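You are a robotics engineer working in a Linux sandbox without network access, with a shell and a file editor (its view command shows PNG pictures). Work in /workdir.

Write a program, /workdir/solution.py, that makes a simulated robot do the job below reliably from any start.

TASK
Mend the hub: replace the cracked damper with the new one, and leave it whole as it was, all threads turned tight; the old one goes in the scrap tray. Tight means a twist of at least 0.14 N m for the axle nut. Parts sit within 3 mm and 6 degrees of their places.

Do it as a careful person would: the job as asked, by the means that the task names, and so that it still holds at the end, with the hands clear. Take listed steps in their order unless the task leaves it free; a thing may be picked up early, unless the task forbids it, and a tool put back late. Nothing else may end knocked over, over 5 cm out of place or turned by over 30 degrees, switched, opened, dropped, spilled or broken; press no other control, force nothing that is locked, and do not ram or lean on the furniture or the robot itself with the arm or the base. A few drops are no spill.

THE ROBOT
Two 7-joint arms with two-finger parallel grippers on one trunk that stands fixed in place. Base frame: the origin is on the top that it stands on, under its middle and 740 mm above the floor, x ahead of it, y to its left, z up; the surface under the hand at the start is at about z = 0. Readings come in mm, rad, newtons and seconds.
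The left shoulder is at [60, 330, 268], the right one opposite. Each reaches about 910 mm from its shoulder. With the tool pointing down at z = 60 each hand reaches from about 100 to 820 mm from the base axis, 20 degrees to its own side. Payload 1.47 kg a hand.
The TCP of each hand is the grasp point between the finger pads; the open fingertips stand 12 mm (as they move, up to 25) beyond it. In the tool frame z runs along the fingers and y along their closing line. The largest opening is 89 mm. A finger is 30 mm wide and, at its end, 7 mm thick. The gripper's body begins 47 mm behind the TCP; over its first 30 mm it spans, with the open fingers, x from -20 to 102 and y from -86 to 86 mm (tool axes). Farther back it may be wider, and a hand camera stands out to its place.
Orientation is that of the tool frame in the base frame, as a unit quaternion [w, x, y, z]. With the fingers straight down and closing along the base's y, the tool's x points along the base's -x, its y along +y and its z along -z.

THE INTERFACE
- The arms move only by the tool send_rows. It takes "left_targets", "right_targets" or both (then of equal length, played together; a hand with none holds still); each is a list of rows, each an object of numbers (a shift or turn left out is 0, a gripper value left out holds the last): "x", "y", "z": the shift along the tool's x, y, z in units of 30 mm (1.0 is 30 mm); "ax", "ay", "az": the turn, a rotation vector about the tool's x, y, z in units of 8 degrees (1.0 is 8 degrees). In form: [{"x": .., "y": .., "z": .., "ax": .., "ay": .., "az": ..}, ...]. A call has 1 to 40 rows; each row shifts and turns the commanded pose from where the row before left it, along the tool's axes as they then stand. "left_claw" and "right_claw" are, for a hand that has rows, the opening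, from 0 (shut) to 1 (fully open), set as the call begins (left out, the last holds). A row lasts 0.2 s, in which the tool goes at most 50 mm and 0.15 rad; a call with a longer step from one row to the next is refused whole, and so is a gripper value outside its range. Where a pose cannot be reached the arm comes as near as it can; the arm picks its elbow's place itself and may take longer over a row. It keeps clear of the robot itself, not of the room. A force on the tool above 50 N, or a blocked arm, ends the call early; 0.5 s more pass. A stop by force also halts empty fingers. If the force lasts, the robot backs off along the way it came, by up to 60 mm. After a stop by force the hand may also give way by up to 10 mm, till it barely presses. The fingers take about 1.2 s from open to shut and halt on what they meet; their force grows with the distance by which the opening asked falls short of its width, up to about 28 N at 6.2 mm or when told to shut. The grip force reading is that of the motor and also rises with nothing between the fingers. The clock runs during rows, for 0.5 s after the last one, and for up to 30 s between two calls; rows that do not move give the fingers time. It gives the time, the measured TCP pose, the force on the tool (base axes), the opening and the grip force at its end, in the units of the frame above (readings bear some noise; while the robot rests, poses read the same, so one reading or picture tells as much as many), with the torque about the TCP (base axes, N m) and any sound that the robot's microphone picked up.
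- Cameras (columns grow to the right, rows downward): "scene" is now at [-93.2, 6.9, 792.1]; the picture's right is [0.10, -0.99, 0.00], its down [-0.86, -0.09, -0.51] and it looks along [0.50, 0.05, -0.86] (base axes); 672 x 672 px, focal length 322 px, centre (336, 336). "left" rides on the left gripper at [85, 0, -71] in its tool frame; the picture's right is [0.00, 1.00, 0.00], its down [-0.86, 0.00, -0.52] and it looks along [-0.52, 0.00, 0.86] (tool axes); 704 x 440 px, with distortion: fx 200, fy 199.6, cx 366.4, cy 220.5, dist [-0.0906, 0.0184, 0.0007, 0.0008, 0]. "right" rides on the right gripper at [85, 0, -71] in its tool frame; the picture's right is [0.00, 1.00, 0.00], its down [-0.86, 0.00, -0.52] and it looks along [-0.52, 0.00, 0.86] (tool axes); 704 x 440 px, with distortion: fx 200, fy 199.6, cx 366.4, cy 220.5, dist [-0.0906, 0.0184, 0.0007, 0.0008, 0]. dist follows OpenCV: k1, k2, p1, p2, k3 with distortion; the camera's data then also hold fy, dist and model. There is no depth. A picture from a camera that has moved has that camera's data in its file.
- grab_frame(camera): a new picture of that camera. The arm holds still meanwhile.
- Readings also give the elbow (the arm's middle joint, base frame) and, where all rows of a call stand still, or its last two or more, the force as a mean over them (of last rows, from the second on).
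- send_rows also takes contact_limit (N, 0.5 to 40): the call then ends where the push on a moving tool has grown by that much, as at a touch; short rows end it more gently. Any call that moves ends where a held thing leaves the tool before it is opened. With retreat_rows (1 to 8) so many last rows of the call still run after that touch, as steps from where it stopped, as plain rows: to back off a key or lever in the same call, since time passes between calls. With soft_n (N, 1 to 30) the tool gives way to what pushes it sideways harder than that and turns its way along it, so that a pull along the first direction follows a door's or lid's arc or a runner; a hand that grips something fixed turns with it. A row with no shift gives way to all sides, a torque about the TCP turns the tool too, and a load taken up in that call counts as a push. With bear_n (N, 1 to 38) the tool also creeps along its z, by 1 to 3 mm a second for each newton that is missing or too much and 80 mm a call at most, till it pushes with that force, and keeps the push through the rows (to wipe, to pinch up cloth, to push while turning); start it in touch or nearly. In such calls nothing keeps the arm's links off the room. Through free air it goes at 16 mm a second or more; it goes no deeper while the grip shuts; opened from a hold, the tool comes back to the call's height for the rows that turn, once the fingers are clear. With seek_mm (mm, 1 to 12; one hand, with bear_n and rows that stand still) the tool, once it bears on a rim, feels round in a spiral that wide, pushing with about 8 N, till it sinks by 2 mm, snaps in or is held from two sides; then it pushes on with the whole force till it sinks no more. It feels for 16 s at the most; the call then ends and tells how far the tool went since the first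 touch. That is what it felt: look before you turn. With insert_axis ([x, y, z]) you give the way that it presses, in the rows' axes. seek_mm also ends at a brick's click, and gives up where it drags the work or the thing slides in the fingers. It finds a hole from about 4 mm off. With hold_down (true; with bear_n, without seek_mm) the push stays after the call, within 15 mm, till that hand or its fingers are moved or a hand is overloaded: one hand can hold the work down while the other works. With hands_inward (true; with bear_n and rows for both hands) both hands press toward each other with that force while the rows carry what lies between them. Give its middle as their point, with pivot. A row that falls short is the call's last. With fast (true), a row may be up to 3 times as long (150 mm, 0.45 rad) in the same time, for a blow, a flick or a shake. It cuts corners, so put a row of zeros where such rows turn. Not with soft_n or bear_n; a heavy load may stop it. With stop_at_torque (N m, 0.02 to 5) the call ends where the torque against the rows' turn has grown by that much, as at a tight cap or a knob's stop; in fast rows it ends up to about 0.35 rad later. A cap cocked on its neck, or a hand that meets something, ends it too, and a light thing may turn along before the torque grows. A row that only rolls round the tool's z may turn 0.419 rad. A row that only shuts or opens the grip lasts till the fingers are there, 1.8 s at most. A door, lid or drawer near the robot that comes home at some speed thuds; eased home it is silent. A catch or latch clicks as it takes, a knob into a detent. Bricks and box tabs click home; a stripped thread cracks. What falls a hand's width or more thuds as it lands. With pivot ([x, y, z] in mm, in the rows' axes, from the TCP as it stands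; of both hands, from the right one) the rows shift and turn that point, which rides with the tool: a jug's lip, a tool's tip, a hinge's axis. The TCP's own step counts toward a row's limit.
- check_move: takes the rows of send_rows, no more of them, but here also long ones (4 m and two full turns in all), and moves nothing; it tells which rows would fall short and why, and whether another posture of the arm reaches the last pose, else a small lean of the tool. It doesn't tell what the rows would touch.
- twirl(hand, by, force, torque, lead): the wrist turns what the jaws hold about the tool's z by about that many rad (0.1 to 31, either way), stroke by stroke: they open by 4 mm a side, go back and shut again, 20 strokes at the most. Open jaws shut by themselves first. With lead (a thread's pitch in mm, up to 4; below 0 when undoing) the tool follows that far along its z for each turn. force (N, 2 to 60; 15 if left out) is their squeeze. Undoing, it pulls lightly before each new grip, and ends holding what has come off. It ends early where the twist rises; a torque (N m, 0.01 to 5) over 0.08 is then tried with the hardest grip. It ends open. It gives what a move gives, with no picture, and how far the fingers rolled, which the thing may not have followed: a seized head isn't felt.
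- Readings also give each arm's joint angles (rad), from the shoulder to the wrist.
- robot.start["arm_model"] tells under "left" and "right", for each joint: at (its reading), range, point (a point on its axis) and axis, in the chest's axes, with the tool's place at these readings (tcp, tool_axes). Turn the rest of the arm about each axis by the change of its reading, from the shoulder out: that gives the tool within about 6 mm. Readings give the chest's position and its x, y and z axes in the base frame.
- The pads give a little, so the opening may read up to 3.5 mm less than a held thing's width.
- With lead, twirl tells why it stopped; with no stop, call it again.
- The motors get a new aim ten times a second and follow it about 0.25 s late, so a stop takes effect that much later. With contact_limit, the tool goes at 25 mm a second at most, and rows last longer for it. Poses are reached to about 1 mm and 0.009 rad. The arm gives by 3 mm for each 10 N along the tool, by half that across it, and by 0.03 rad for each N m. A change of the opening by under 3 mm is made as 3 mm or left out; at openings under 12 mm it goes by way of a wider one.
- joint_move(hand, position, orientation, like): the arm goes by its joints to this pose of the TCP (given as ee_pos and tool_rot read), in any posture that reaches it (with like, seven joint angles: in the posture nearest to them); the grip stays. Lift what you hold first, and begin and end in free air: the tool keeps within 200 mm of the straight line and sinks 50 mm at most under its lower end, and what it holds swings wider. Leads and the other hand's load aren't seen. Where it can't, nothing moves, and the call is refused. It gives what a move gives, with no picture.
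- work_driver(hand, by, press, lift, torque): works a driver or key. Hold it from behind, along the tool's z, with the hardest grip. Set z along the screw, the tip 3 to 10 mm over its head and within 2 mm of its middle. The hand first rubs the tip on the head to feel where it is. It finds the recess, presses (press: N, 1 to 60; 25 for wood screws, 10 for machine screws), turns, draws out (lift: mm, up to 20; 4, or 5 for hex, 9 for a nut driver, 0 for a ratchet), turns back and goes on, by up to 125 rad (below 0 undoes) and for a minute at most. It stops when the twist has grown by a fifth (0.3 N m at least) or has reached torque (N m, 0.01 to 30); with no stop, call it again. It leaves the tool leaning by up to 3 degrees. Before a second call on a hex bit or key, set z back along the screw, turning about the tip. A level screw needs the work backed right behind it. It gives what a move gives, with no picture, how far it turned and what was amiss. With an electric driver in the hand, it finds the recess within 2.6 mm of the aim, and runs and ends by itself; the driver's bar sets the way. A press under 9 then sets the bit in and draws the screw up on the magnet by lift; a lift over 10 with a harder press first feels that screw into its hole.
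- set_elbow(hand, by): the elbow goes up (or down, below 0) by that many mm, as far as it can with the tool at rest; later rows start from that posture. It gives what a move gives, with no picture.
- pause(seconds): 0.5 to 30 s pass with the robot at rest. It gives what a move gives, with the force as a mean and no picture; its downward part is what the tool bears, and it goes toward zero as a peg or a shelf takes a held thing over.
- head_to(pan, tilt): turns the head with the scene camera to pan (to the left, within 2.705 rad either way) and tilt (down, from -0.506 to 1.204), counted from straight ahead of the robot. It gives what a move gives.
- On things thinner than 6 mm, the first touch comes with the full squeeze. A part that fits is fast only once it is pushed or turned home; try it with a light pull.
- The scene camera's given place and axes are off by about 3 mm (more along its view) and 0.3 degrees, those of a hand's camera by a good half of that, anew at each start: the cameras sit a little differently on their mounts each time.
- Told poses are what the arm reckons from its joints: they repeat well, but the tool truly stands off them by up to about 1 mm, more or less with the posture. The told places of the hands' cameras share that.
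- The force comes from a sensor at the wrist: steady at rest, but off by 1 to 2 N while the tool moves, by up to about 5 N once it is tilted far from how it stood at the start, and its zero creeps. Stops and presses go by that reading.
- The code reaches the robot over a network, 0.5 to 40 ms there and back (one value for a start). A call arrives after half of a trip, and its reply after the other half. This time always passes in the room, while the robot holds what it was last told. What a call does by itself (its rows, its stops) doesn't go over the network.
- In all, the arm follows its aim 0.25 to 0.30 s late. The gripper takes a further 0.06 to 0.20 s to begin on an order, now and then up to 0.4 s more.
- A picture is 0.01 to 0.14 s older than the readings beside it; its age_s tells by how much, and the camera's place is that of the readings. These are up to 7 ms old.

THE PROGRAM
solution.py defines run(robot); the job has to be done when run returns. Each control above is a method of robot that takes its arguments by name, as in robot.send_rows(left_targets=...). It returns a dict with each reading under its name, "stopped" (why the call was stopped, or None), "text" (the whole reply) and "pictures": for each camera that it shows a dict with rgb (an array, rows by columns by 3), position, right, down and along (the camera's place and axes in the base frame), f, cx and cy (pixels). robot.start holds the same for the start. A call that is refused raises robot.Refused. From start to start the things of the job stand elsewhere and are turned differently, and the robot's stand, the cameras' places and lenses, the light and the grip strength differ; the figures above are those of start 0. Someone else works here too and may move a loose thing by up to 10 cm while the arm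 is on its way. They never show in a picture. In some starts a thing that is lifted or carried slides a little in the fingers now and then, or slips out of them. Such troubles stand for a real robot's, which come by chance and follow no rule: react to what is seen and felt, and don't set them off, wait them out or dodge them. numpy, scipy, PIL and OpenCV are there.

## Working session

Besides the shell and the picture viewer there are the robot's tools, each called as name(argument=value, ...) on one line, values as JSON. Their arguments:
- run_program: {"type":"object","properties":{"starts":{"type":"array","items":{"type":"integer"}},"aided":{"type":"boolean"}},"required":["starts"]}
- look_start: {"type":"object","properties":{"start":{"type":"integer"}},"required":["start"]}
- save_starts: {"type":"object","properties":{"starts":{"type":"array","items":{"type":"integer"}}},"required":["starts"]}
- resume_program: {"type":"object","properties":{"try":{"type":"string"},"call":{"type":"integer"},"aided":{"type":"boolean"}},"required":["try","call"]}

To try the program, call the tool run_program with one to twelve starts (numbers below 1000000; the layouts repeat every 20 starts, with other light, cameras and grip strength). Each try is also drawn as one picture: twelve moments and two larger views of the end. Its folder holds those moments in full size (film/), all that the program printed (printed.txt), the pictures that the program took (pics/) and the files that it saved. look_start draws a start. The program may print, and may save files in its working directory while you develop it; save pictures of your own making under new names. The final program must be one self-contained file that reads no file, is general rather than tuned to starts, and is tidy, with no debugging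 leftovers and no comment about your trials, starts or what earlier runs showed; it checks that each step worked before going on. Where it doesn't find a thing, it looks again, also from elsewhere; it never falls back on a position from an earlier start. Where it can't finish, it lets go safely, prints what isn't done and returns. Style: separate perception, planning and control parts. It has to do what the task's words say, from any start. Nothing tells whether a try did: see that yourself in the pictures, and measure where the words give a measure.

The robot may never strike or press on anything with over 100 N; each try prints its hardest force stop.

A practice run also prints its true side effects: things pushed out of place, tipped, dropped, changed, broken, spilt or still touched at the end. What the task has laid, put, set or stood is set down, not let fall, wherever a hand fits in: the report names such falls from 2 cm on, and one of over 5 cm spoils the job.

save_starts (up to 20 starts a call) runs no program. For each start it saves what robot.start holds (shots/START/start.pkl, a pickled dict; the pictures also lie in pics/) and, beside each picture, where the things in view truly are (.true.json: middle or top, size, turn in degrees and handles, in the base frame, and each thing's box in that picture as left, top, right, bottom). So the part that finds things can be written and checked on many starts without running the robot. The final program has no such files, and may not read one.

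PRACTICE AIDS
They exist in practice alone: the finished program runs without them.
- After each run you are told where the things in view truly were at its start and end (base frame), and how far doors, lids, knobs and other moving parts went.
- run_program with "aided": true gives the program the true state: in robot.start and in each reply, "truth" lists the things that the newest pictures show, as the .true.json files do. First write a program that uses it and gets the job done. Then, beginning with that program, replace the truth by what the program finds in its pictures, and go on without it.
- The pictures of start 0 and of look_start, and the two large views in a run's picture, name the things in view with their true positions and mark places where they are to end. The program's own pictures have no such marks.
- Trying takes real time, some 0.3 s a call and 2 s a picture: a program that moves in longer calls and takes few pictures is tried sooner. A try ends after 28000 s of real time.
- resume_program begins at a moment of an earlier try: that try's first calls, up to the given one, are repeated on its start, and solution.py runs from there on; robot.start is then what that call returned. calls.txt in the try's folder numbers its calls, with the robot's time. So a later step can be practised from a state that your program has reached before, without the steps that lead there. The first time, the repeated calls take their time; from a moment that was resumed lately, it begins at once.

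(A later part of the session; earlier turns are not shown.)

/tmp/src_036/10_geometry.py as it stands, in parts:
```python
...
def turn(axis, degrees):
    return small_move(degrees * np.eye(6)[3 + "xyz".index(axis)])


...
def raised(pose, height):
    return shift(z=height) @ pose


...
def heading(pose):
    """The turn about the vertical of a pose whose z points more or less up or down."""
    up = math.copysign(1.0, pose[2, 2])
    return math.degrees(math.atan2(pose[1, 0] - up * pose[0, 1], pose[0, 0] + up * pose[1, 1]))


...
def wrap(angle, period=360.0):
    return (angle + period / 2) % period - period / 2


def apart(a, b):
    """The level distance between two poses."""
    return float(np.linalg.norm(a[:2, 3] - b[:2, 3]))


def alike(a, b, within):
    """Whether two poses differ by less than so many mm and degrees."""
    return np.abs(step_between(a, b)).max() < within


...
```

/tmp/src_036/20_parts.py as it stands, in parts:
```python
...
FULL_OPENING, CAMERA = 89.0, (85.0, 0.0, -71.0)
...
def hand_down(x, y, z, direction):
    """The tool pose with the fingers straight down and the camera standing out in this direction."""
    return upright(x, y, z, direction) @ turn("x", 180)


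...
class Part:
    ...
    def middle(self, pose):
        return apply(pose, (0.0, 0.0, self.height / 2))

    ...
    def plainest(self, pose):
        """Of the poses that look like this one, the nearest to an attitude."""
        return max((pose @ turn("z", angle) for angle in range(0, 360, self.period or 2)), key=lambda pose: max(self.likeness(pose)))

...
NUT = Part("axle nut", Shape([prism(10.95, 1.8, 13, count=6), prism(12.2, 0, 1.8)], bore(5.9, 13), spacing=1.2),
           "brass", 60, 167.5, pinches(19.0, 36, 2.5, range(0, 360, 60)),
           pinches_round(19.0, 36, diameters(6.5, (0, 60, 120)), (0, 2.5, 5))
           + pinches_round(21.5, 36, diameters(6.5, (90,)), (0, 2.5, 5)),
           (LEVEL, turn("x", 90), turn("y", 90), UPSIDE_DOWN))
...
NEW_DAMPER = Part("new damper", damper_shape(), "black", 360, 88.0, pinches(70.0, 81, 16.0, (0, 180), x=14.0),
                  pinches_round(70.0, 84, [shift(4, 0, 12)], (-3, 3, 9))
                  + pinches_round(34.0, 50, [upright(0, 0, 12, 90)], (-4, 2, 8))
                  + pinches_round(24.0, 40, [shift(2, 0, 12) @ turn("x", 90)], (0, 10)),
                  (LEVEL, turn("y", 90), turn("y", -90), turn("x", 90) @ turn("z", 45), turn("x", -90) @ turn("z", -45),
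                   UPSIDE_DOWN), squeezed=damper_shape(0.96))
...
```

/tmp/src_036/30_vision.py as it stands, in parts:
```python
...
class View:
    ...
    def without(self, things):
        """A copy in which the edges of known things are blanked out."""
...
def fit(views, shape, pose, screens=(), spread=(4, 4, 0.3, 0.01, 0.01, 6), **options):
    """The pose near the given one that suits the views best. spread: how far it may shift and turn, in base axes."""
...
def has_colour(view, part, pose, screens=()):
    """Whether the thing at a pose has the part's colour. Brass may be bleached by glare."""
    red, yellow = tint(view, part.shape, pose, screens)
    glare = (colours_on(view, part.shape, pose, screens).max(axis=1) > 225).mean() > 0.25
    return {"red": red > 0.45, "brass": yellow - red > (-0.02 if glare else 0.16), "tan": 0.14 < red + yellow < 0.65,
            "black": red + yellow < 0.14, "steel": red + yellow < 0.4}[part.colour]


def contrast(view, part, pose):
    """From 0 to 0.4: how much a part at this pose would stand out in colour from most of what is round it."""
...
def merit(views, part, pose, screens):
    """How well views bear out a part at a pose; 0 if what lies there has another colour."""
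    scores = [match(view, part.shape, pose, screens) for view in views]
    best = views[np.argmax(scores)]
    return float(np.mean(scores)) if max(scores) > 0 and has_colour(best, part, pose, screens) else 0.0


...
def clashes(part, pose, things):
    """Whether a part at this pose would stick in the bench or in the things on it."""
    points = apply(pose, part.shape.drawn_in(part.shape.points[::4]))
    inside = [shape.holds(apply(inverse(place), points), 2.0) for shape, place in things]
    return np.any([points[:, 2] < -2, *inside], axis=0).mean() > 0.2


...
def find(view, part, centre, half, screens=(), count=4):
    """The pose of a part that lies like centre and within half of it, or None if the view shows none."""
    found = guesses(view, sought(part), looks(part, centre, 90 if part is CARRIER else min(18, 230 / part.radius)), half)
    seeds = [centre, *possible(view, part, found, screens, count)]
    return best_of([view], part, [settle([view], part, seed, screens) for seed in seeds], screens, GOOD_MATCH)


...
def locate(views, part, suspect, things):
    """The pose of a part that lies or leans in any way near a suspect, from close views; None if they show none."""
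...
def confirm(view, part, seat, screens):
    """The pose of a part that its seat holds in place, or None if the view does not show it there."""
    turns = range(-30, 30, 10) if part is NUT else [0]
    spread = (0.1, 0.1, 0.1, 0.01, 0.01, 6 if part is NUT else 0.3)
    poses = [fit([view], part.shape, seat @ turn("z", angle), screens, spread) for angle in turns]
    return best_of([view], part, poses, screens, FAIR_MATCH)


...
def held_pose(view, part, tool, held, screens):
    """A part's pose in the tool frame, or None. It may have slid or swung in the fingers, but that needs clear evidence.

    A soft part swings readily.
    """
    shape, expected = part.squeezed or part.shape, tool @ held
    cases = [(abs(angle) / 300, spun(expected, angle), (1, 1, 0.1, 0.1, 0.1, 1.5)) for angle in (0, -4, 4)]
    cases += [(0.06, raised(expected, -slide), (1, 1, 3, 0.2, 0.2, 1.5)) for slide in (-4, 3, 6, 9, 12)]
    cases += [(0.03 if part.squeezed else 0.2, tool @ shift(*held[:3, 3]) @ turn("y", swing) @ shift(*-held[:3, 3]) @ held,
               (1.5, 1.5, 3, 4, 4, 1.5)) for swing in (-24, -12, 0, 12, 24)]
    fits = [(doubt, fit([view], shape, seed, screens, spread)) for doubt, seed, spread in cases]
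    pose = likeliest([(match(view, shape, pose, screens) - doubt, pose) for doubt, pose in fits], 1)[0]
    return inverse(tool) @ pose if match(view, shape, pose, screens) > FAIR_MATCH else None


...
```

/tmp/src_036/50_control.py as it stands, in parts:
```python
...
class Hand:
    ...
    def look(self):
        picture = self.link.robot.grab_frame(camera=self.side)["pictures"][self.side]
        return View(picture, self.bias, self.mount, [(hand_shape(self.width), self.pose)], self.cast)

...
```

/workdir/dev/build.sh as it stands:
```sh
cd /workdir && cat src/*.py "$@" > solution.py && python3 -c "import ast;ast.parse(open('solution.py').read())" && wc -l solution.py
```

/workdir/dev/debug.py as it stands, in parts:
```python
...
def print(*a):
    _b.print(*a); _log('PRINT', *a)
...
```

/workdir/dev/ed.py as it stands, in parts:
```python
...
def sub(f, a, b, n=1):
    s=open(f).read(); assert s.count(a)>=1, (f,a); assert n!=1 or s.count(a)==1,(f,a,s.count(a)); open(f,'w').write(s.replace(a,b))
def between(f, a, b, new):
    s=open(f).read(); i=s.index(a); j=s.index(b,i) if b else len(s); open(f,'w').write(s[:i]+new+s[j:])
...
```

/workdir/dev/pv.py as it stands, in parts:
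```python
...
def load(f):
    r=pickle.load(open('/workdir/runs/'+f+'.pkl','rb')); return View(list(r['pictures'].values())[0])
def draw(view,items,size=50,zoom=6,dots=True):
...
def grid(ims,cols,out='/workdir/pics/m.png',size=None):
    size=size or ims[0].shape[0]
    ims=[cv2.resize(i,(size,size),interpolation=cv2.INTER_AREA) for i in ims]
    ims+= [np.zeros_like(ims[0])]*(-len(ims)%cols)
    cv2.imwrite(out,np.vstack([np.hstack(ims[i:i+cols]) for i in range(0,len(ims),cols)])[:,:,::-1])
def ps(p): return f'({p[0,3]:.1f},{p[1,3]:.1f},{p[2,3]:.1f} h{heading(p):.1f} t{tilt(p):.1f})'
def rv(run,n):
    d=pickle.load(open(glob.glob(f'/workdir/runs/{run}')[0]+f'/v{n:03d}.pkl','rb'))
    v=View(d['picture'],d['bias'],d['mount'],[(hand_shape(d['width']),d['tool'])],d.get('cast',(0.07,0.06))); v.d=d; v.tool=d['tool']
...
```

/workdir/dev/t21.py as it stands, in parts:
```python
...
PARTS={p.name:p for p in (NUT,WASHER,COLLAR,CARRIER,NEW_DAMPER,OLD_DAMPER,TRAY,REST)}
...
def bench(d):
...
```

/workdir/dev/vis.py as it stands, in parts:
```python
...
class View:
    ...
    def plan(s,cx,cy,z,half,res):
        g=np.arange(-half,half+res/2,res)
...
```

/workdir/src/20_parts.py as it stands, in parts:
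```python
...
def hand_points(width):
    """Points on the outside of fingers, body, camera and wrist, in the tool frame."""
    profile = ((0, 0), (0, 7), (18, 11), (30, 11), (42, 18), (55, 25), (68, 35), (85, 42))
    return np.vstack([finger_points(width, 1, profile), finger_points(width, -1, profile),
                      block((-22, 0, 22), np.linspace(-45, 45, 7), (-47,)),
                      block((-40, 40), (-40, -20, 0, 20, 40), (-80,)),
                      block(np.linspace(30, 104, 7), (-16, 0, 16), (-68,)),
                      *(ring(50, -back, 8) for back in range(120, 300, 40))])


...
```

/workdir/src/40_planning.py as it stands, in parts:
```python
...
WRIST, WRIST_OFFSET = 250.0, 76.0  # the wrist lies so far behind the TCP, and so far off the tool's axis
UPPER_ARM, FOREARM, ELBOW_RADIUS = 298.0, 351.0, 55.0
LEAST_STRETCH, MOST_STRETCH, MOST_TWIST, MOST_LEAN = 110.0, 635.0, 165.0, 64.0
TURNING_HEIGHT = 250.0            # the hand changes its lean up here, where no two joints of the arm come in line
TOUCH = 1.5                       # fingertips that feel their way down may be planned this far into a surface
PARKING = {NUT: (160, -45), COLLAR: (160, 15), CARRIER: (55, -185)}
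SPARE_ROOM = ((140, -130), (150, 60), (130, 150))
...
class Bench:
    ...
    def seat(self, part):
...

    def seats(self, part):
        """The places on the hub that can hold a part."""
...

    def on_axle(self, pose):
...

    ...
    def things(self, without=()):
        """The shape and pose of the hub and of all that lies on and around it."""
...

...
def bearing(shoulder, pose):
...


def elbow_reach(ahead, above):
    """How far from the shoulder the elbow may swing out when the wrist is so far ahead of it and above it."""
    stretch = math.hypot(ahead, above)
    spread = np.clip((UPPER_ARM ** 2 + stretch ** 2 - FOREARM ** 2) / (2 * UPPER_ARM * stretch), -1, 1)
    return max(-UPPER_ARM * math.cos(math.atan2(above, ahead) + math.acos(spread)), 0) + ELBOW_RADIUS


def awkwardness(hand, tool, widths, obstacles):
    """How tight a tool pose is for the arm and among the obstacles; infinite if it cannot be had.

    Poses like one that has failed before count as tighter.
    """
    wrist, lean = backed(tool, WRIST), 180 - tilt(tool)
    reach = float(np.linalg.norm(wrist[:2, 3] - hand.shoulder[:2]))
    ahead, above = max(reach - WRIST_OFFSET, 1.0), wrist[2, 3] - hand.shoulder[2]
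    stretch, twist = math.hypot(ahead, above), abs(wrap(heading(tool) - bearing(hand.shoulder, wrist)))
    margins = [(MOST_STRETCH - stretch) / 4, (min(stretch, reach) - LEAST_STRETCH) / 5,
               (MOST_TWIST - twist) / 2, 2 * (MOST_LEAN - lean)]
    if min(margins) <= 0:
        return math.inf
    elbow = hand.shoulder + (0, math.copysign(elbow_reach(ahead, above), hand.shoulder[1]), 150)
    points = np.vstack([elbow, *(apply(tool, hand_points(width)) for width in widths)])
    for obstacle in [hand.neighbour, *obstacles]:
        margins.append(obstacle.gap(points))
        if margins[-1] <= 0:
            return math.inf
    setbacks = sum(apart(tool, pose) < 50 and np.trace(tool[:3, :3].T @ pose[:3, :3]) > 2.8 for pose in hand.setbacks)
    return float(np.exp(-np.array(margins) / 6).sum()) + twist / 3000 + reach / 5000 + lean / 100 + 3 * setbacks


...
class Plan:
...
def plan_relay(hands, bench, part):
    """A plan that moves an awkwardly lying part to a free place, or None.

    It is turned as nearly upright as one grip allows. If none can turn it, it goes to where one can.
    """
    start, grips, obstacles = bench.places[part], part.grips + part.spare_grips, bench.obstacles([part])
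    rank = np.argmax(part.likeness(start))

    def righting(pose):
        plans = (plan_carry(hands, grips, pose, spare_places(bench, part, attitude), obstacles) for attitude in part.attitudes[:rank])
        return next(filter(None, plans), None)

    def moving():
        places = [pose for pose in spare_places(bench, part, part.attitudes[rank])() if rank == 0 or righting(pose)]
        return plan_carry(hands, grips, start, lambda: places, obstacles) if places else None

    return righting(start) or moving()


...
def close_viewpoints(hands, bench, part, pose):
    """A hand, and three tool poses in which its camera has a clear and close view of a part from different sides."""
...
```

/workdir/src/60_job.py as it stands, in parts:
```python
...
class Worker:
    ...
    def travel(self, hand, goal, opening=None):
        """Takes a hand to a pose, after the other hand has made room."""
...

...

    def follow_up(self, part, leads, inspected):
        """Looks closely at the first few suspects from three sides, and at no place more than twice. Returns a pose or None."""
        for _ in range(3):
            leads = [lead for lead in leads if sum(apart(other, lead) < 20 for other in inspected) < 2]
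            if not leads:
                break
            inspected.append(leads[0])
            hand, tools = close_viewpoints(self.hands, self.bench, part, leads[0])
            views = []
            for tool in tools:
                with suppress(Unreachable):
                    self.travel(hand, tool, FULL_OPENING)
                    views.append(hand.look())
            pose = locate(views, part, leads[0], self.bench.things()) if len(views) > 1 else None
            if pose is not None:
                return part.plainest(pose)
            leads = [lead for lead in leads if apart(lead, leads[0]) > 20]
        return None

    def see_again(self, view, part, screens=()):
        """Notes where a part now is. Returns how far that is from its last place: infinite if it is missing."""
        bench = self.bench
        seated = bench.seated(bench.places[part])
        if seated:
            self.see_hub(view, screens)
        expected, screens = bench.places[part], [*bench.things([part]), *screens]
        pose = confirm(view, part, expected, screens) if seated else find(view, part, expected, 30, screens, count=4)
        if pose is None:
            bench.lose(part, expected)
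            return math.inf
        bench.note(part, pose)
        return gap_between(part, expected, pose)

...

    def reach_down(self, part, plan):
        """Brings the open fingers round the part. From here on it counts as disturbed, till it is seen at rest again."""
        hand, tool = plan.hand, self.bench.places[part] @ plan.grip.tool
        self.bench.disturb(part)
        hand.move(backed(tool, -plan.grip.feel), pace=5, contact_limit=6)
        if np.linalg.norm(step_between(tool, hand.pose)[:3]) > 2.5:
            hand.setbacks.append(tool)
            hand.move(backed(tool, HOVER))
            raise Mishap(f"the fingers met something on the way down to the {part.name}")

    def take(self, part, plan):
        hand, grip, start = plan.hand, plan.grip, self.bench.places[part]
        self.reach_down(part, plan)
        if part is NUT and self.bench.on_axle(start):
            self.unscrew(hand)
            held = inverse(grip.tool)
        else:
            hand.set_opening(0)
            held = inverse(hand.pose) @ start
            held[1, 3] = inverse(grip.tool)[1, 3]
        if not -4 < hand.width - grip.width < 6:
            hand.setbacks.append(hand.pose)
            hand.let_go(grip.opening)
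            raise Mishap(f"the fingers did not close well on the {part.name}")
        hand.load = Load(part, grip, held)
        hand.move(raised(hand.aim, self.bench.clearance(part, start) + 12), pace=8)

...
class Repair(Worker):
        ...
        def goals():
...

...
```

```bash
cd /workdir; sed -i 's/(0.03 if part.squeezed else 0.2, /(0.11 if part.squeezed else 0.2, /; s/A soft part swings readily\./A soft part swings more readily./' src/30_vision.py; awk '/^\[990\] look 92/{f=1} f' runs/038_start61/log.txt | grep -v "look [0-9]\|saved\|hub F\|=====" | cut -c1-200 | grep "locate\|plan\|find\|STOP\|PRINT" | head -60
```

```text
[1001] locate new damper lead [302. -96.  42.] (302.9,-72.9,29.8 h146.6 t90.0) mid [312.9 -79.5  29.8] up [1. 0. 0.] tilt 90 m 0.66  20s
[1001] plan (302.9,-72.9,29.8 h146.6 t90.0) None
[1001] plan (302.9,-72.9,29.8 h146.6 t90.0) ('left', '(314.2,-80.4,45.3 h-33.4 t45.0)', 70.0, 3.74)
[1032]    . send_ l 21 {'left_claw': 0.9438202247191011} (339.4,-95.3,250.0 h-33.1 t44.6) F [-0.5, 0.0, -1.0] Tz -0.03 w 84.0 J 0.8 1.1 0.4 0.4 -0.0 2.4 0.5 ez 365 STOP out of reach ['left : row 16 (r
[1032] PRINT Mishap: the left hand did not get to its goal: out of reach.
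[1036] plan (302.9,-72.9,29.8 h146.6 t90.0) None
[1036] plan (302.9,-72.9,29.8 h146.6 t90.0) ('right', '(314.2,-80.4,45.3 h146.6 t45.0)', 70.0, np.float64(3.79))
[1047] find new damper near (302.9,-72.9,29.8 h146.6 t90.0) 30 -> (302.0,-72.3,30.0 h146.5 t90.0) m 0.69 tint [-0.04 -0.07] 
[1049] find new damper near (302.0,-72.3,30.0 h146.5 t90.0) 30 -> (302.4,-72.4,30.1 h146.4 t90.0) m 0.77 tint [-0.03 -0.07] 
[1052]    . send_ r 8 {'contact_limit': 6} (322.9,-84.6,56.5 h146.4 t45.1) F [0.4, 0.0, 0.7] Tz -0.06 w 84.5 J 1.0 0.4 -0.6 2.3 0.9 1.3 -2.8 ez 525 STOP stopped in row 7 (right hand): the force on the
[1053] PRINT Mishap: the fingers met something on the way down to the new damper.
[1112] locate new damper lead [302. -96.  42.] (302.9,-72.9,29.8 h146.6 t90.0) mid [313.  -79.6  29.8] up [1. 0. 0.] tilt 90 m 0.65  20s
[1112] plan (302.9,-72.9,29.8 h146.6 t90.0) None
[1112] plan (302.9,-72.9,29.8 h146.6 t90.0) ('left', '(314.3,-80.4,45.3 h146.6 t45.0)', 70.0, np.float64(4.64))
[1146]    . send_ l 33 {'left_claw': 0.9438202247191011} (340.8,-94.0,252.2 h148.1 t44.8) F [-1.2, 0.0, -1.0] Tz -0.07 w 84.0 J 0.9 1.0 -0.3 0.5 0.5 2.4 -2.8 ez 371 STOP out of reach ['left : row 28 (
[1146] PRINT Mishap: the left hand did not get to its goal: out of reach.
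[1151] plan (302.9,-72.9,29.8 h146.6 t90.0) None
[1151] plan (302.9,-72.9,29.8 h146.6 t90.0) ('right', '(314.3,-80.4,45.3 h-33.4 t45.0)', 70.0, np.float64(6.76))
[1160] find new damper near (302.9,-72.9,29.8 h146.6 t90.0) 30 -> (301.4,-72.2,30.0 h146.1 t90.0) m 0.75 tint [-0.07 -0.05] 
[1162] find new damper near (301.4,-72.2,30.0 h146.1 t90.0) 30 -> (301.9,-72.7,30.0 h147.0 t90.0) m 0.72 tint [-0.06 -0.04] 
[1165]    . send_ r 8 {'contact_limit': 6} (323.8,-84.4,56.2 h-33.6 t45.1) F [-0.2, -0.6, 0.8] Tz -0.07 w 84.0 J -0.3 0.4 0.7 2.3 0.5 1.0 0.7 ez 526 STOP stopped in row 7 (right hand): the force on th
[1166] PRINT Mishap: the fingers met something on the way down to the new damper.
[1171]    . set_e l 0 {'by': 200} (310.8,459.6,330.4 h0.0 t0.3) F [-1.0, 0.0, -1.0] Tz 0.0 w 88.9 J -0.3 -0.7 -0.1 2.3 -0.1 1.5 -0.4 ez 528 STOP out of reach ['left : row 1']
[1225] locate new damper lead [302. -96.  42.] (303.0,-72.9,29.8 h146.6 t90.0) mid [313.  -79.5  29.8] up [1. 0. 0.] tilt 90 m 0.63  19s
[1225] plan (303.0,-72.9,29.8 h146.6 t90.0) None
[1225] plan (303.0,-72.9,29.8 h146.6 t90.0) ('left', '(314.4,-80.4,45.3 h-33.4 t45.0)', 70.0, np.float64(6.84))
[1256]    . send_ l 21 {'left_claw': 0.9438202247191011} (339.8,-95.6,248.8 h-33.2 t44.7) F [-0.9, 0.2, -1.3] Tz -0.04 w 84.0 J 0.7 1.1 0.6 0.4 -0.1 2.4 0.6 ez 362 STOP out of reach ['left : row 16 (r
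[1256] PRINT Mishap: the left hand did not get to its goal: out of reach.
[1260] plan (303.0,-72.9,29.8 h146.6 t90.0) None
[1260] plan (303.0,-72.9,29.8 h146.6 t90.0) ('right', '(314.4,-80.4,45.3 h146.6 t45.0)', 70.0, np.float64(6.77))
[1270] find new damper near (303.0,-72.9,29.8 h146.6 t90.0) 30 -> (302.1,-72.3,29.8 h146.5 t90.0) m 0.72 tint [-0.04 -0.07] 
[1271] find new damper near (302.1,-72.3,29.8 h146.5 t90.0) 30 -> (302.7,-72.3,29.9 h-33.5 t90.0) m 0.75 tint [-0.03 -0.08] 
[1274]    . send_ r 8 {'contact_limit': 6} (323.6,-83.8,56.0 h146.3 t44.7) F [-0.7, 0.5, -0.3] Tz -0.08 w 84.0 J 0.3 0.3 0.1 2.3 0.7 1.1 -2.6 ez 533 STOP stopped in row 7 (right hand): the force on th
[1275] PRINT Mishap: the fingers met something on the way down to the new damper.
[1275] PRINT Stopped: too many mishaps. Not done: fit the new damper; refit the sprocket carrier; refit the collar; refit the washer; refit and tighten the axle nut; check that the cracked damper is s
```

```bash
cd /workdir; cat > dev/t42.py <<'EOF'
exec(open('/workdir/dev/t21.py').read().split("if __n"+"ame__")[0])
run='038_start61'
d=pickle.load(open(f'/workdir/runs/{run}/loc087.pkl','rb')); b=bench(d['bench']); p=d['result']; print(p.round(2))
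ims=[]
for n in (85,86,87,88,89):
    v=rv(run,n); q=p if n<88 else find(v,NEW_DAMPER,p,30,b.things()); print(ps(q),NEW_DAMPER.middle(q))
    ims.append(draw(v,[(NEW_DAMPER.shape,q,b.things())],size=100,zoom=3))
ims.append(draw(v,[(NEW_DAMPER.shape,q,b.things())],size=100,zoom=3,dots=False))
grid(ims,3,size=420)
EOF
python3 dev/t42.py
```

```text
[[ -0.    -0.55   0.84 302.91]
 [  0.    -0.84  -0.55 -72.95]
 [  1.    -0.     0.    29.72]
 [  0.     0.     0.     1.  ]]
(302.9,-73.0,29.7 h146.6 t90.0) [312.93 -79.55  29.72]
(302.9,-73.0,29.7 h146.6 t90.0) [312.93 -79.55  29.72]
(302.9,-73.0,29.7 h146.6 t90.0) [312.93 -79.55  29.72]
(301.4,-72.2,29.8 h146.5 t90.0) [311.38 -78.79  29.76]
(302.0,-72.0,29.9 h146.0 t90.0) [311.96 -78.76  29.95]
```

View /workdir/pics/m.png

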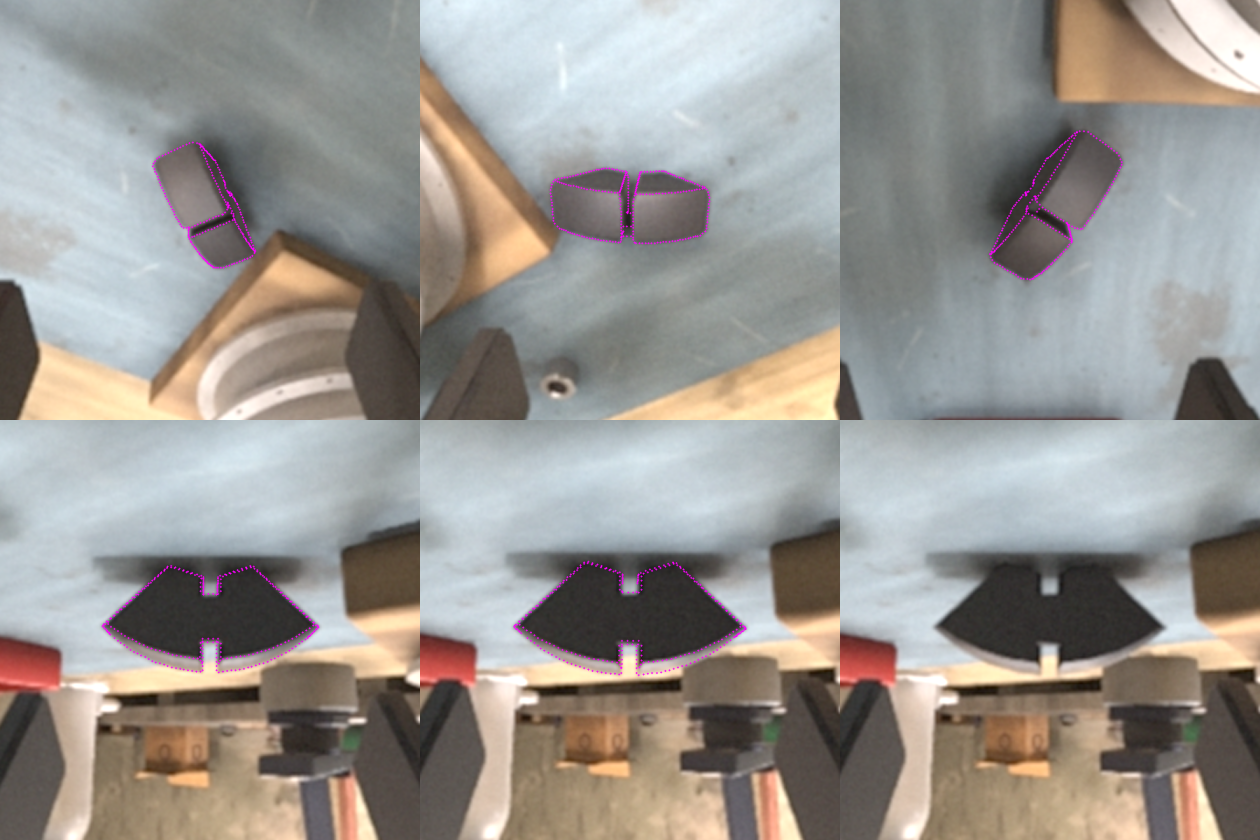

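```bash
cd /workdir; cat > /tmp/e2.py <<'EOF'
exec(open('/workdir/dev/ed.py').read())
sub(g,'''    profile = ((0, 0), (0, 7), (18, 11), (30, 11), (42, 18), (55, 25), (68, 35), (85, 42))
''','''    backs = np.arange(0, 88, 5)
    profile = [(0, 0), *zip(backs, np.interp(backs, (0, 18, 30, 42, 55, 68, 85), (7, 11, 11, 18, 25, 35, 42)))]
''') if 'profile = ((0, 0), (0, 7), (18, 11), (30' in open(g).read() else sub(p,'''    profile = ((0, 0), (0, 7), (18, 11), (30, 11), (42, 18), (55, 25), (68, 35), (85, 42))
''','''    backs = np.arange(0, 88, 5)
    profile = [(0, 0), *zip(backs, np.interp(backs, (0, 18, 30, 42, 55, 68, 85), (7, 11, 11, 18, 25, 35, 42)))]
''')
between(l,'def elbow_reach','def awkwardness','''def arm_stretch(shoulder, tool):
    """How far the end of the forearm lies from the shoulder, across the tool's axis and back along it."""
    x, y, z = (shoulder - tool[:3, 3]) @ tool[:3, :3]
    return max(math.hypot(x, y) - WRIST_OFFSET, 1.0), z + WRIST


def elbow_reach(ahead, above):
    """How far from the shoulder the elbow may swing out when the forearm ends so far ahead of it and above it."""
    stretch = math.hypot(ahead, above)
    spread = np.clip((UPPER_ARM ** 2 + stretch ** 2 - FOREARM ** 2) / (2 * UPPER_ARM * stretch), -1, 1)
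    return max(-UPPER_ARM * math.cos(math.atan2(above, ahead) + math.acos(spread)), 0) + ELBOW_RADIUS


''')
print(open(l).read().split('def awkwardness')[1][:1200])
EOF
cat dev/ed.py; python3 /tmp/e2.py; cat > dev/t43.py <<'EOF'
exec(open('/workdir/dev/t21.py').read().split("if __n"+"ame__")[0])
for run in ('038_start61','038_start62','038_start63','038_start64','038_start50','038_start47'):
    f=sorted(glob.glob(f'/workdir/runs/{run}/loc*.pkl'))
    for k in (0,1):
        d=pickle.load(open(f[k],'rb')); b=bench(d['bench']); things=b.things(); vs=[rv(run,n) for n in d['views']]; bl=[v.without(things) for v in vs]
        if d['part']!='axle nut' or not b.on_axle(d['suspect']): continue
        ps_=[confirm(v,NUT,b.seat(NUT),things) for v in vs]
        p=max((fit(vs,NUT.shape,b.seat(NUT)@turn('z',a),things,(1,1,3,.01,.01,6)) for a in range(-30,30,10)),key=lambda p:merit(vs,NUT,p,things))
        print(run,k,d['result'] is not None,[q is not None for q in ps_],ps(p),round(merit(vs,NUT,p,things),2),round(merit(bl,NUT,p,things),2),np.round([contrast(v,NUT,p) for v in vs],2),clashes(NUT,p,things),[has_colour(v,NUT,p,things) for v in vs])
EOF
python3 dev/t43.py
```

```text
import os; os.chdir('/workdir')
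def sub(f, a, b, n=1):
    s=open(f).read(); assert s.count(a)>=1, (f,a); assert n!=1 or s.count(a)==1,(f,a,s.count(a)); open(f,'w').write(s.replace(a,b))
def between(f, a, b, new):
    s=open(f).read(); i=s.index(a); j=s.index(b,i) if b else len(s); open(f,'w').write(s[:i]+new+s[j:])
g,p,v,l,c,j,d=['src/10_geometry.py','src/20_parts.py','src/30_vision.py','src/40_planning.py','src/50_control.py','src/60_job.py','dev/debug.py']
(hand, tool, widths, obstacles):
    """How tight a tool pose is for the arm and among the obstacles; infinite if it cannot be had.

    Poses like one that has failed before count as tighter.
    """
    wrist, lean = backed(tool, WRIST), 180 - tilt(tool)
    reach = float(np.linalg.norm(wrist[:2, 3] - hand.shoulder[:2]))
    ahead, above = max(reach - WRIST_OFFSET, 1.0), wrist[2, 3] - hand.shoulder[2]
    stretch, twist = math.hypot(ahead, above), abs(wrap(heading(tool) - bearing(hand.shoulder, wrist)))
    margins = [(MOST_STRETCH - stretch) / 4, (min(stretch, reach) - LEAST_STRETCH) / 5,
               (MOST_TWIST - twist) / 2, 2 * (MOST_LEAN - lean)]
    if min(margins) <= 0:
        return math.inf
    elbow = hand.shoulder + (0, math.copysign(elbow_reach(ahead, above), hand.shoulder[1]), 150)
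    points = np.vstack([elbow, *(apply(tool, hand_points(width)) for width in widths)])
    for obstacle in [hand.neighbour, *obstacles]:
        margins.append(obstacle.gap(points))
        if margins[-1] <= 0:
            return math.inf
    setbacks = sum(apart(tool, pose) < 50 and np.trace(tool[:3, :3].T @ pose[:3, :3]) > 2.8 for pose in hand.setbacks)
    return float(np.exp(-np.ar
038_start61 0 False [True, True, True] (234.0,-205.7,167.3 h-28.6 t0.0) 0.42 0.36 [0.4 0.4 0.4] False [np.True_, np.True_, np.True_]
038_start61 1 False [False, False, False] (233.7,-209.0,167.0 h-34.8 t0.0) 0.19 0.06 [0.22 0.24 0.39] False [np.True_, np.True_, np.True_]
038_start62 0 False [True, True, True] (284.1,-204.9,166.9 h-29.3 t0.0) 0.41 0.37 [0.4 0.4 0.4] False [np.True_, np.True_, np.True_]
038_start62 1 False [False, False, False] (284.2,-205.1,164.1 h-4.4 t0.0) 0.12 0.08 [0.27 0.3  0.21] False [np.True_, np.True_, np.True_]
038_start63 0 True [True, True, True] (234.1,-205.4,167.6 h-27.2 t0.0) 0.44 0.36 [0.4 0.4 0.4] False [np.True_, np.True_, np.True_]
038_start63 1 False [False, False, False] (233.4,-205.1,163.9 h-5.0 t0.0) 0.15 0.1 [0.22 0.22 0.35] False [np.True_, np.True_, np.True_]
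038_start64 0 True [True, True, True] (235.5,-204.3,167.5 h-29.3 t0.0) 0.49 0.43 [0.4  0.4  0.36] False [np.True_, np.True_, np.True_]
038_start64 1 False [False, False, False] (235.1,-204.6,163.9 h0.3 t0.0) 0.17 0.11 [0.22 0.17 0.33] False [np.True_, np.True_, np.True_]
038_start50 0 True [True, True, True] (234.5,-55.8,167.1 h30.7 t0.0) 0.44 0.4 [0.4 0.4 0.4] False [np.True_, np.True_, np.True_]
038_start50 1 False [False, False, False] (234.7,-55.5,164.1 h-25.9 t0.0) 0.16 0.1 [0.18 0.3  0.23] False [np.True_, np.True_, np.True_]
038_start47 0 True [True, True, True] (234.3,-155.0,168.1 h28.9 t0.0) 0.53 0.47 [0.4 0.4 0.4] False [np.True_, np.True_, np.True_]
```

```bash
cd /workdir; cat > /tmp/e3.py <<'EOF'
exec(open('/workdir/dev/ed.py').read())
sub(l,'''    ahead, above = max(reach - WRIST_OFFSET, 1.0), wrist[2, 3] - hand.shoulder[2]
    stretch, twist = math.hypot(ahead, above), abs(wrap(heading(tool) - bearing(hand.shoulder, wrist)))
    margins = [(MOST_STRETCH - stretch) / 4, (min(stretch, reach) - LEAST_STRETCH) / 5,
               (MOST_TWIST - twist) / 2, 2 * (MOST_LEAN - lean)]
''','''    ahead, above = arm_stretch(hand.shoulder, tool)
    stretch, twist = math.hypot(ahead, above), abs(wrap(heading(tool) - bearing(hand.shoulder, wrist)))
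    lifted = math.hypot(*arm_stretch(hand.shoulder, raised(tool, TURNING_HEIGHT - tool[2, 3]))) if lean > 15 else 0.0
    margins = [(MOST_STRETCH - max(stretch, lifted)) / 4, (min(stretch, reach) - LEAST_STRETCH) / 5,
               (MOST_TWIST - twist) / 2, 2 * (MOST_LEAN - lean)]
''')
EOF
python3 /tmp/e3.py; cat > dev/t43.py <<'EOF'
exec(open('/workdir/dev/t21.py').read().split("if __n"+"ame__")[0])
import collections
R=collections.defaultdict(list)
for f in sorted(glob.glob(f'/workdir/runs/038*/loc*.pkl')):
    run=f.split('/')[-2]; d=pickle.load(open(f,'rb')); b=bench(d['bench']); things=b.things(); part=PARTS[d['part']]
    if not any(alike(s,d['suspect'],0.5) for s in b.seats(part)): continue
    vs=[rv(run,n) for n in d['views']]
    ps_=[confirm(v,part,d['suspect'],things) for v in vs]
    R[part.name].append(('F' if d['result'] is not None else '-')+''.join('1' if q is not None else '0' for q in ps_))
for k in R: print(k,*R[k])
EOF
python3 dev/t43.py; python3 - <<'EOF'
exec(open('/workdir/dev/pv.py').read())
sh=np.array([60,-330,268.])
print(arm_stretch(sh,hand_down(196,-243,122,45)), arm_stretch(sh,hand_down(196,-243,122,45)@turn('y',10)), arm_stretch(sh,hand_down(196,-243,122,45)@turn('y',-10)))
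EOF
```

```text
axle nut F111 -000 F111 -000 -111 -000 -111 -000 F111 -000 F111 -000
washer F111 -000 F111 -000 F111 -000 F111 -000 F111 -000 F111 -000
collar F111 -000 F111 -000 F111 -000 F111 -000 F111 -000 F111 -000
sprocket carrier F111 -000 F111 -000 F111 -000 F111 -000 F111 -000 F111 -000
cracked damper F111 -00 F111 -000 F111 -000 F111 -000 F111 -000 F111 -000
new damper -000 F111 -001 F111 -001 -000 F111 -000 F111 -001 F111
(85.4465855941215, np.float64(104.0)) (58.476830160948595, np.float64(78.83638777513667)) (107.9347205253053, np.float64(133.59974834529856))
```

```bash
cd /workdir; cat > /tmp/e4.py <<'EOF'
exec(open('/workdir/dev/ed.py').read())
between(j,'    def follow_up','    def see_again','''    def follow_up(self, part, leads, inspected):
        """Inspects the first few leads, and no place more than twice. Returns the part's pose or None."""
        for _ in range(3):
            leads = [lead for lead in leads if sum(apart(other, lead) < 20 for other in inspected) < 2]
            if not leads:
                break
            inspected.append(leads[0])
            pose = self.inspect(part, leads[0])
            if pose is not None:
                return part.plainest(pose)
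            leads = [lead for lead in leads if apart(lead, leads[0]) > 20]
        return None

    def inspect(self, part, lead):
        """The pose of a part near a lead, from close views on three sides, or None."""
        bench, views = self.bench, []
        hand, tools = close_viewpoints(self.hands, bench, part, lead)
        for tool in tools:
            with suppress(Unreachable):
                self.travel(hand, tool, FULL_OPENING)
                views.append(hand.look())
        if len(views) < 2:
            return None
        pose = locate(views, part, lead, bench.things())
        if pose is None and any(alike(lead, seat, 1) for seat in bench.seats(part)):
            seen = [confirm(view, part, lead, bench.things()) for view in views]
            return seen[0] if all(pose is not None for pose in seen) else None
        return pose

''')
sub(j,'''    def reach_down(self, part, plan):''','''    def shun(self, tool):
        """Notes that a grip has failed in this pose, whichever hand tries it and whichever way round."""
        for hand in self.hands:
            hand.setbacks += [tool, tool @ turn("z", 180)]

    def reach_down(self, part, plan):''')
sub(j,'''            hand.setbacks.append(tool)
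''','''            self.shun(tool)
''')
sub(j,'''            hand.setbacks.append(hand.pose)
''','''            self.shun(hand.pose)
''')
sub(l,'''    It is turned as nearly upright as one grip allows. If none can turn it, it goes to where one can.
''','''    It is turned as nearly upright as one grip allows. If none can turn it with ease, it goes to where one can.
''')
sub(l,'''    return righting(start) or moving()
''','''    plan = righting(start)
    if plan and plan.cost < EASY:
        return plan
    return min(filter(None, (plan, moving())), key=lambda plan: plan.cost, default=None)
''')
sub(l,'''PARKING = {''','''EASY = 6.0                        # the cost up to which a plan is taken without looking for another way
PARKING = {''')
EOF
python3 /tmp/e4.py; python3 dev/t40.py; cat > dev/t44.py <<'EOF'
exec(open('/workdir/dev/t40.py').read().split("for hx in")[0])
d=pickle.load(open(f'/workdir/runs/038_start61/loc087.pkl','rb')); b=bench(d['bench']); b.places[NEW_DAMPER]=d['result']
for k in range(4):
    t=time.time(); p=plan_relay(hands,b,NEW_DAMPER); tool=d['result']@p.grip.tool
    print(p.hand.side,ps(tool),p.grip.width,round(p.cost,2),p.goals()[0][2,:3],round(time.time()-t,1))
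    for h in hands: h.setbacks+=[tool,tool@turn('z',180)]
EOF
python3 dev/t44.py; ls dev; cat dev/drop.py | head -8
```

```text
234 -55 l1.0 r1.4 r0.8 r0.3 | l2.0 r1.8 l1.9 r1.9 r2.0 r1.9 l1.9 r1.8 | r0.3 r0.8 r1.4 l1.0
234 -105 r1.0 r1.3 r0.8 r0.3 | r1.9 r1.8 l1.9 r1.8 r2.0 r2.0 l1.9 l1.8 | r0.3 r0.8 r1.3 r1.0
234 -155 r1.0 r1.3 r0.8 r0.4 | r1.9 r1.8 r2.0 r1.9 r2.1 None l1.9 r1.8 | r0.4 r0.8 r1.3 r1.0
234 -205 r1.0 r1.3 r0.8 r0.4 | r1.9 r1.8 r2.0 r1.9 r2.3 r2.5 l2.0 r1.9 | r0.4 r0.8 r1.3 r1.0
284 -55 l1.0 r1.3 r0.8 r0.2 | l1.9 r1.8 l1.9 r1.9 l1.9 r1.8 l1.9 l1.8 | r0.2 r0.8 r1.3 l1.0
284 -105 r1.0 r1.3 r0.8 r0.2 | l1.9 r1.8 l1.9 r1.8 r1.9 r1.8 l1.9 r1.8 | r0.2 r0.8 r1.3 r1.0
284 -155 r1.0 r1.2 r0.8 r0.2 | r1.9 r1.8 l1.9 r1.8 r2.0 r1.9 l1.9 r1.8 | r0.2 r0.8 r1.2 r1.0
284 -205 r1.0 r1.2 r0.8 r0.2 | r1.9 r1.8 l2.0 r1.9 r2.0 r2.0 r2.0 r1.8 | r0.2 r0.8 r1.2 r1.0
right (311.7,-78.8,45.2 h-33.4 t150.0) 70.0 4.91 [0. 0. 1.] 3.1
right (312.9,-79.6,46.7 h56.6 t180.0) 24.0 1.25 [1. 0. 0.] 18.4
right (317.1,-73.3,44.7 h56.6 t150.0) 24.0 1.94 [1. 0. 0.] 15.8
right (312.1,-80.7,48.2 h56.6 t150.0) 24.0 2.71 [1. 0. 0.] 15.2
base.py
build.sh
debug.py
debug_rec.py
drop.py
e1.py
e10.py
e11.py
e12.py
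e13.py
e14.py
e15.py
e16.py
e17.py
e18.py
e19.py
e2.py
e20.py
e21.py
e22.py
e3.py
e4.py
e5.py
e6.py
e7.py
e8.py
e9.py
ed.py
mont.py
pv.py
rec.sh
seat_test.py
sh.sh
shapes0.py
show.sh
t1.py
t10.py
t11.py
t12.py
t13.py
t14.py
t15.py
t16.py
t17.py
t18.py
t19.py
t2.py
t20.py
t21.py
t22.py
t23.py
t24.py
t25.py
t26.py
t27.py
t28.py
t29.py
t3.py
t30.py
t31.py
t32.py
t33.py
t34.py
t35.py
t36.py
t37.py
t4.py
t40.py
t41.py
t42.py
t43.py
t44.py
t5.py
t6.py
t7.py
t8.py
t9.py
vis.py


# ---------------- practice only: let parts fall on purpose, to exercise the recovery
import random as _random
_take0, _send0 = Worker.take, Hand.send
_DROP = {'left': None, 'done': {}}
_CHANCE = globals().get('CHANCE', {'axle nut': .55, 'washer': .5, 'collar': .55, 'sprocket carrier': .35, 'new damper': .8, 'cracked damper': .6})
def _take(self, part, plan):
```

```bash
cd /workdir; cp -r src /tmp/src_039; sh dev/build.sh dev/debug.py
```

```text
1821 solution.py
```

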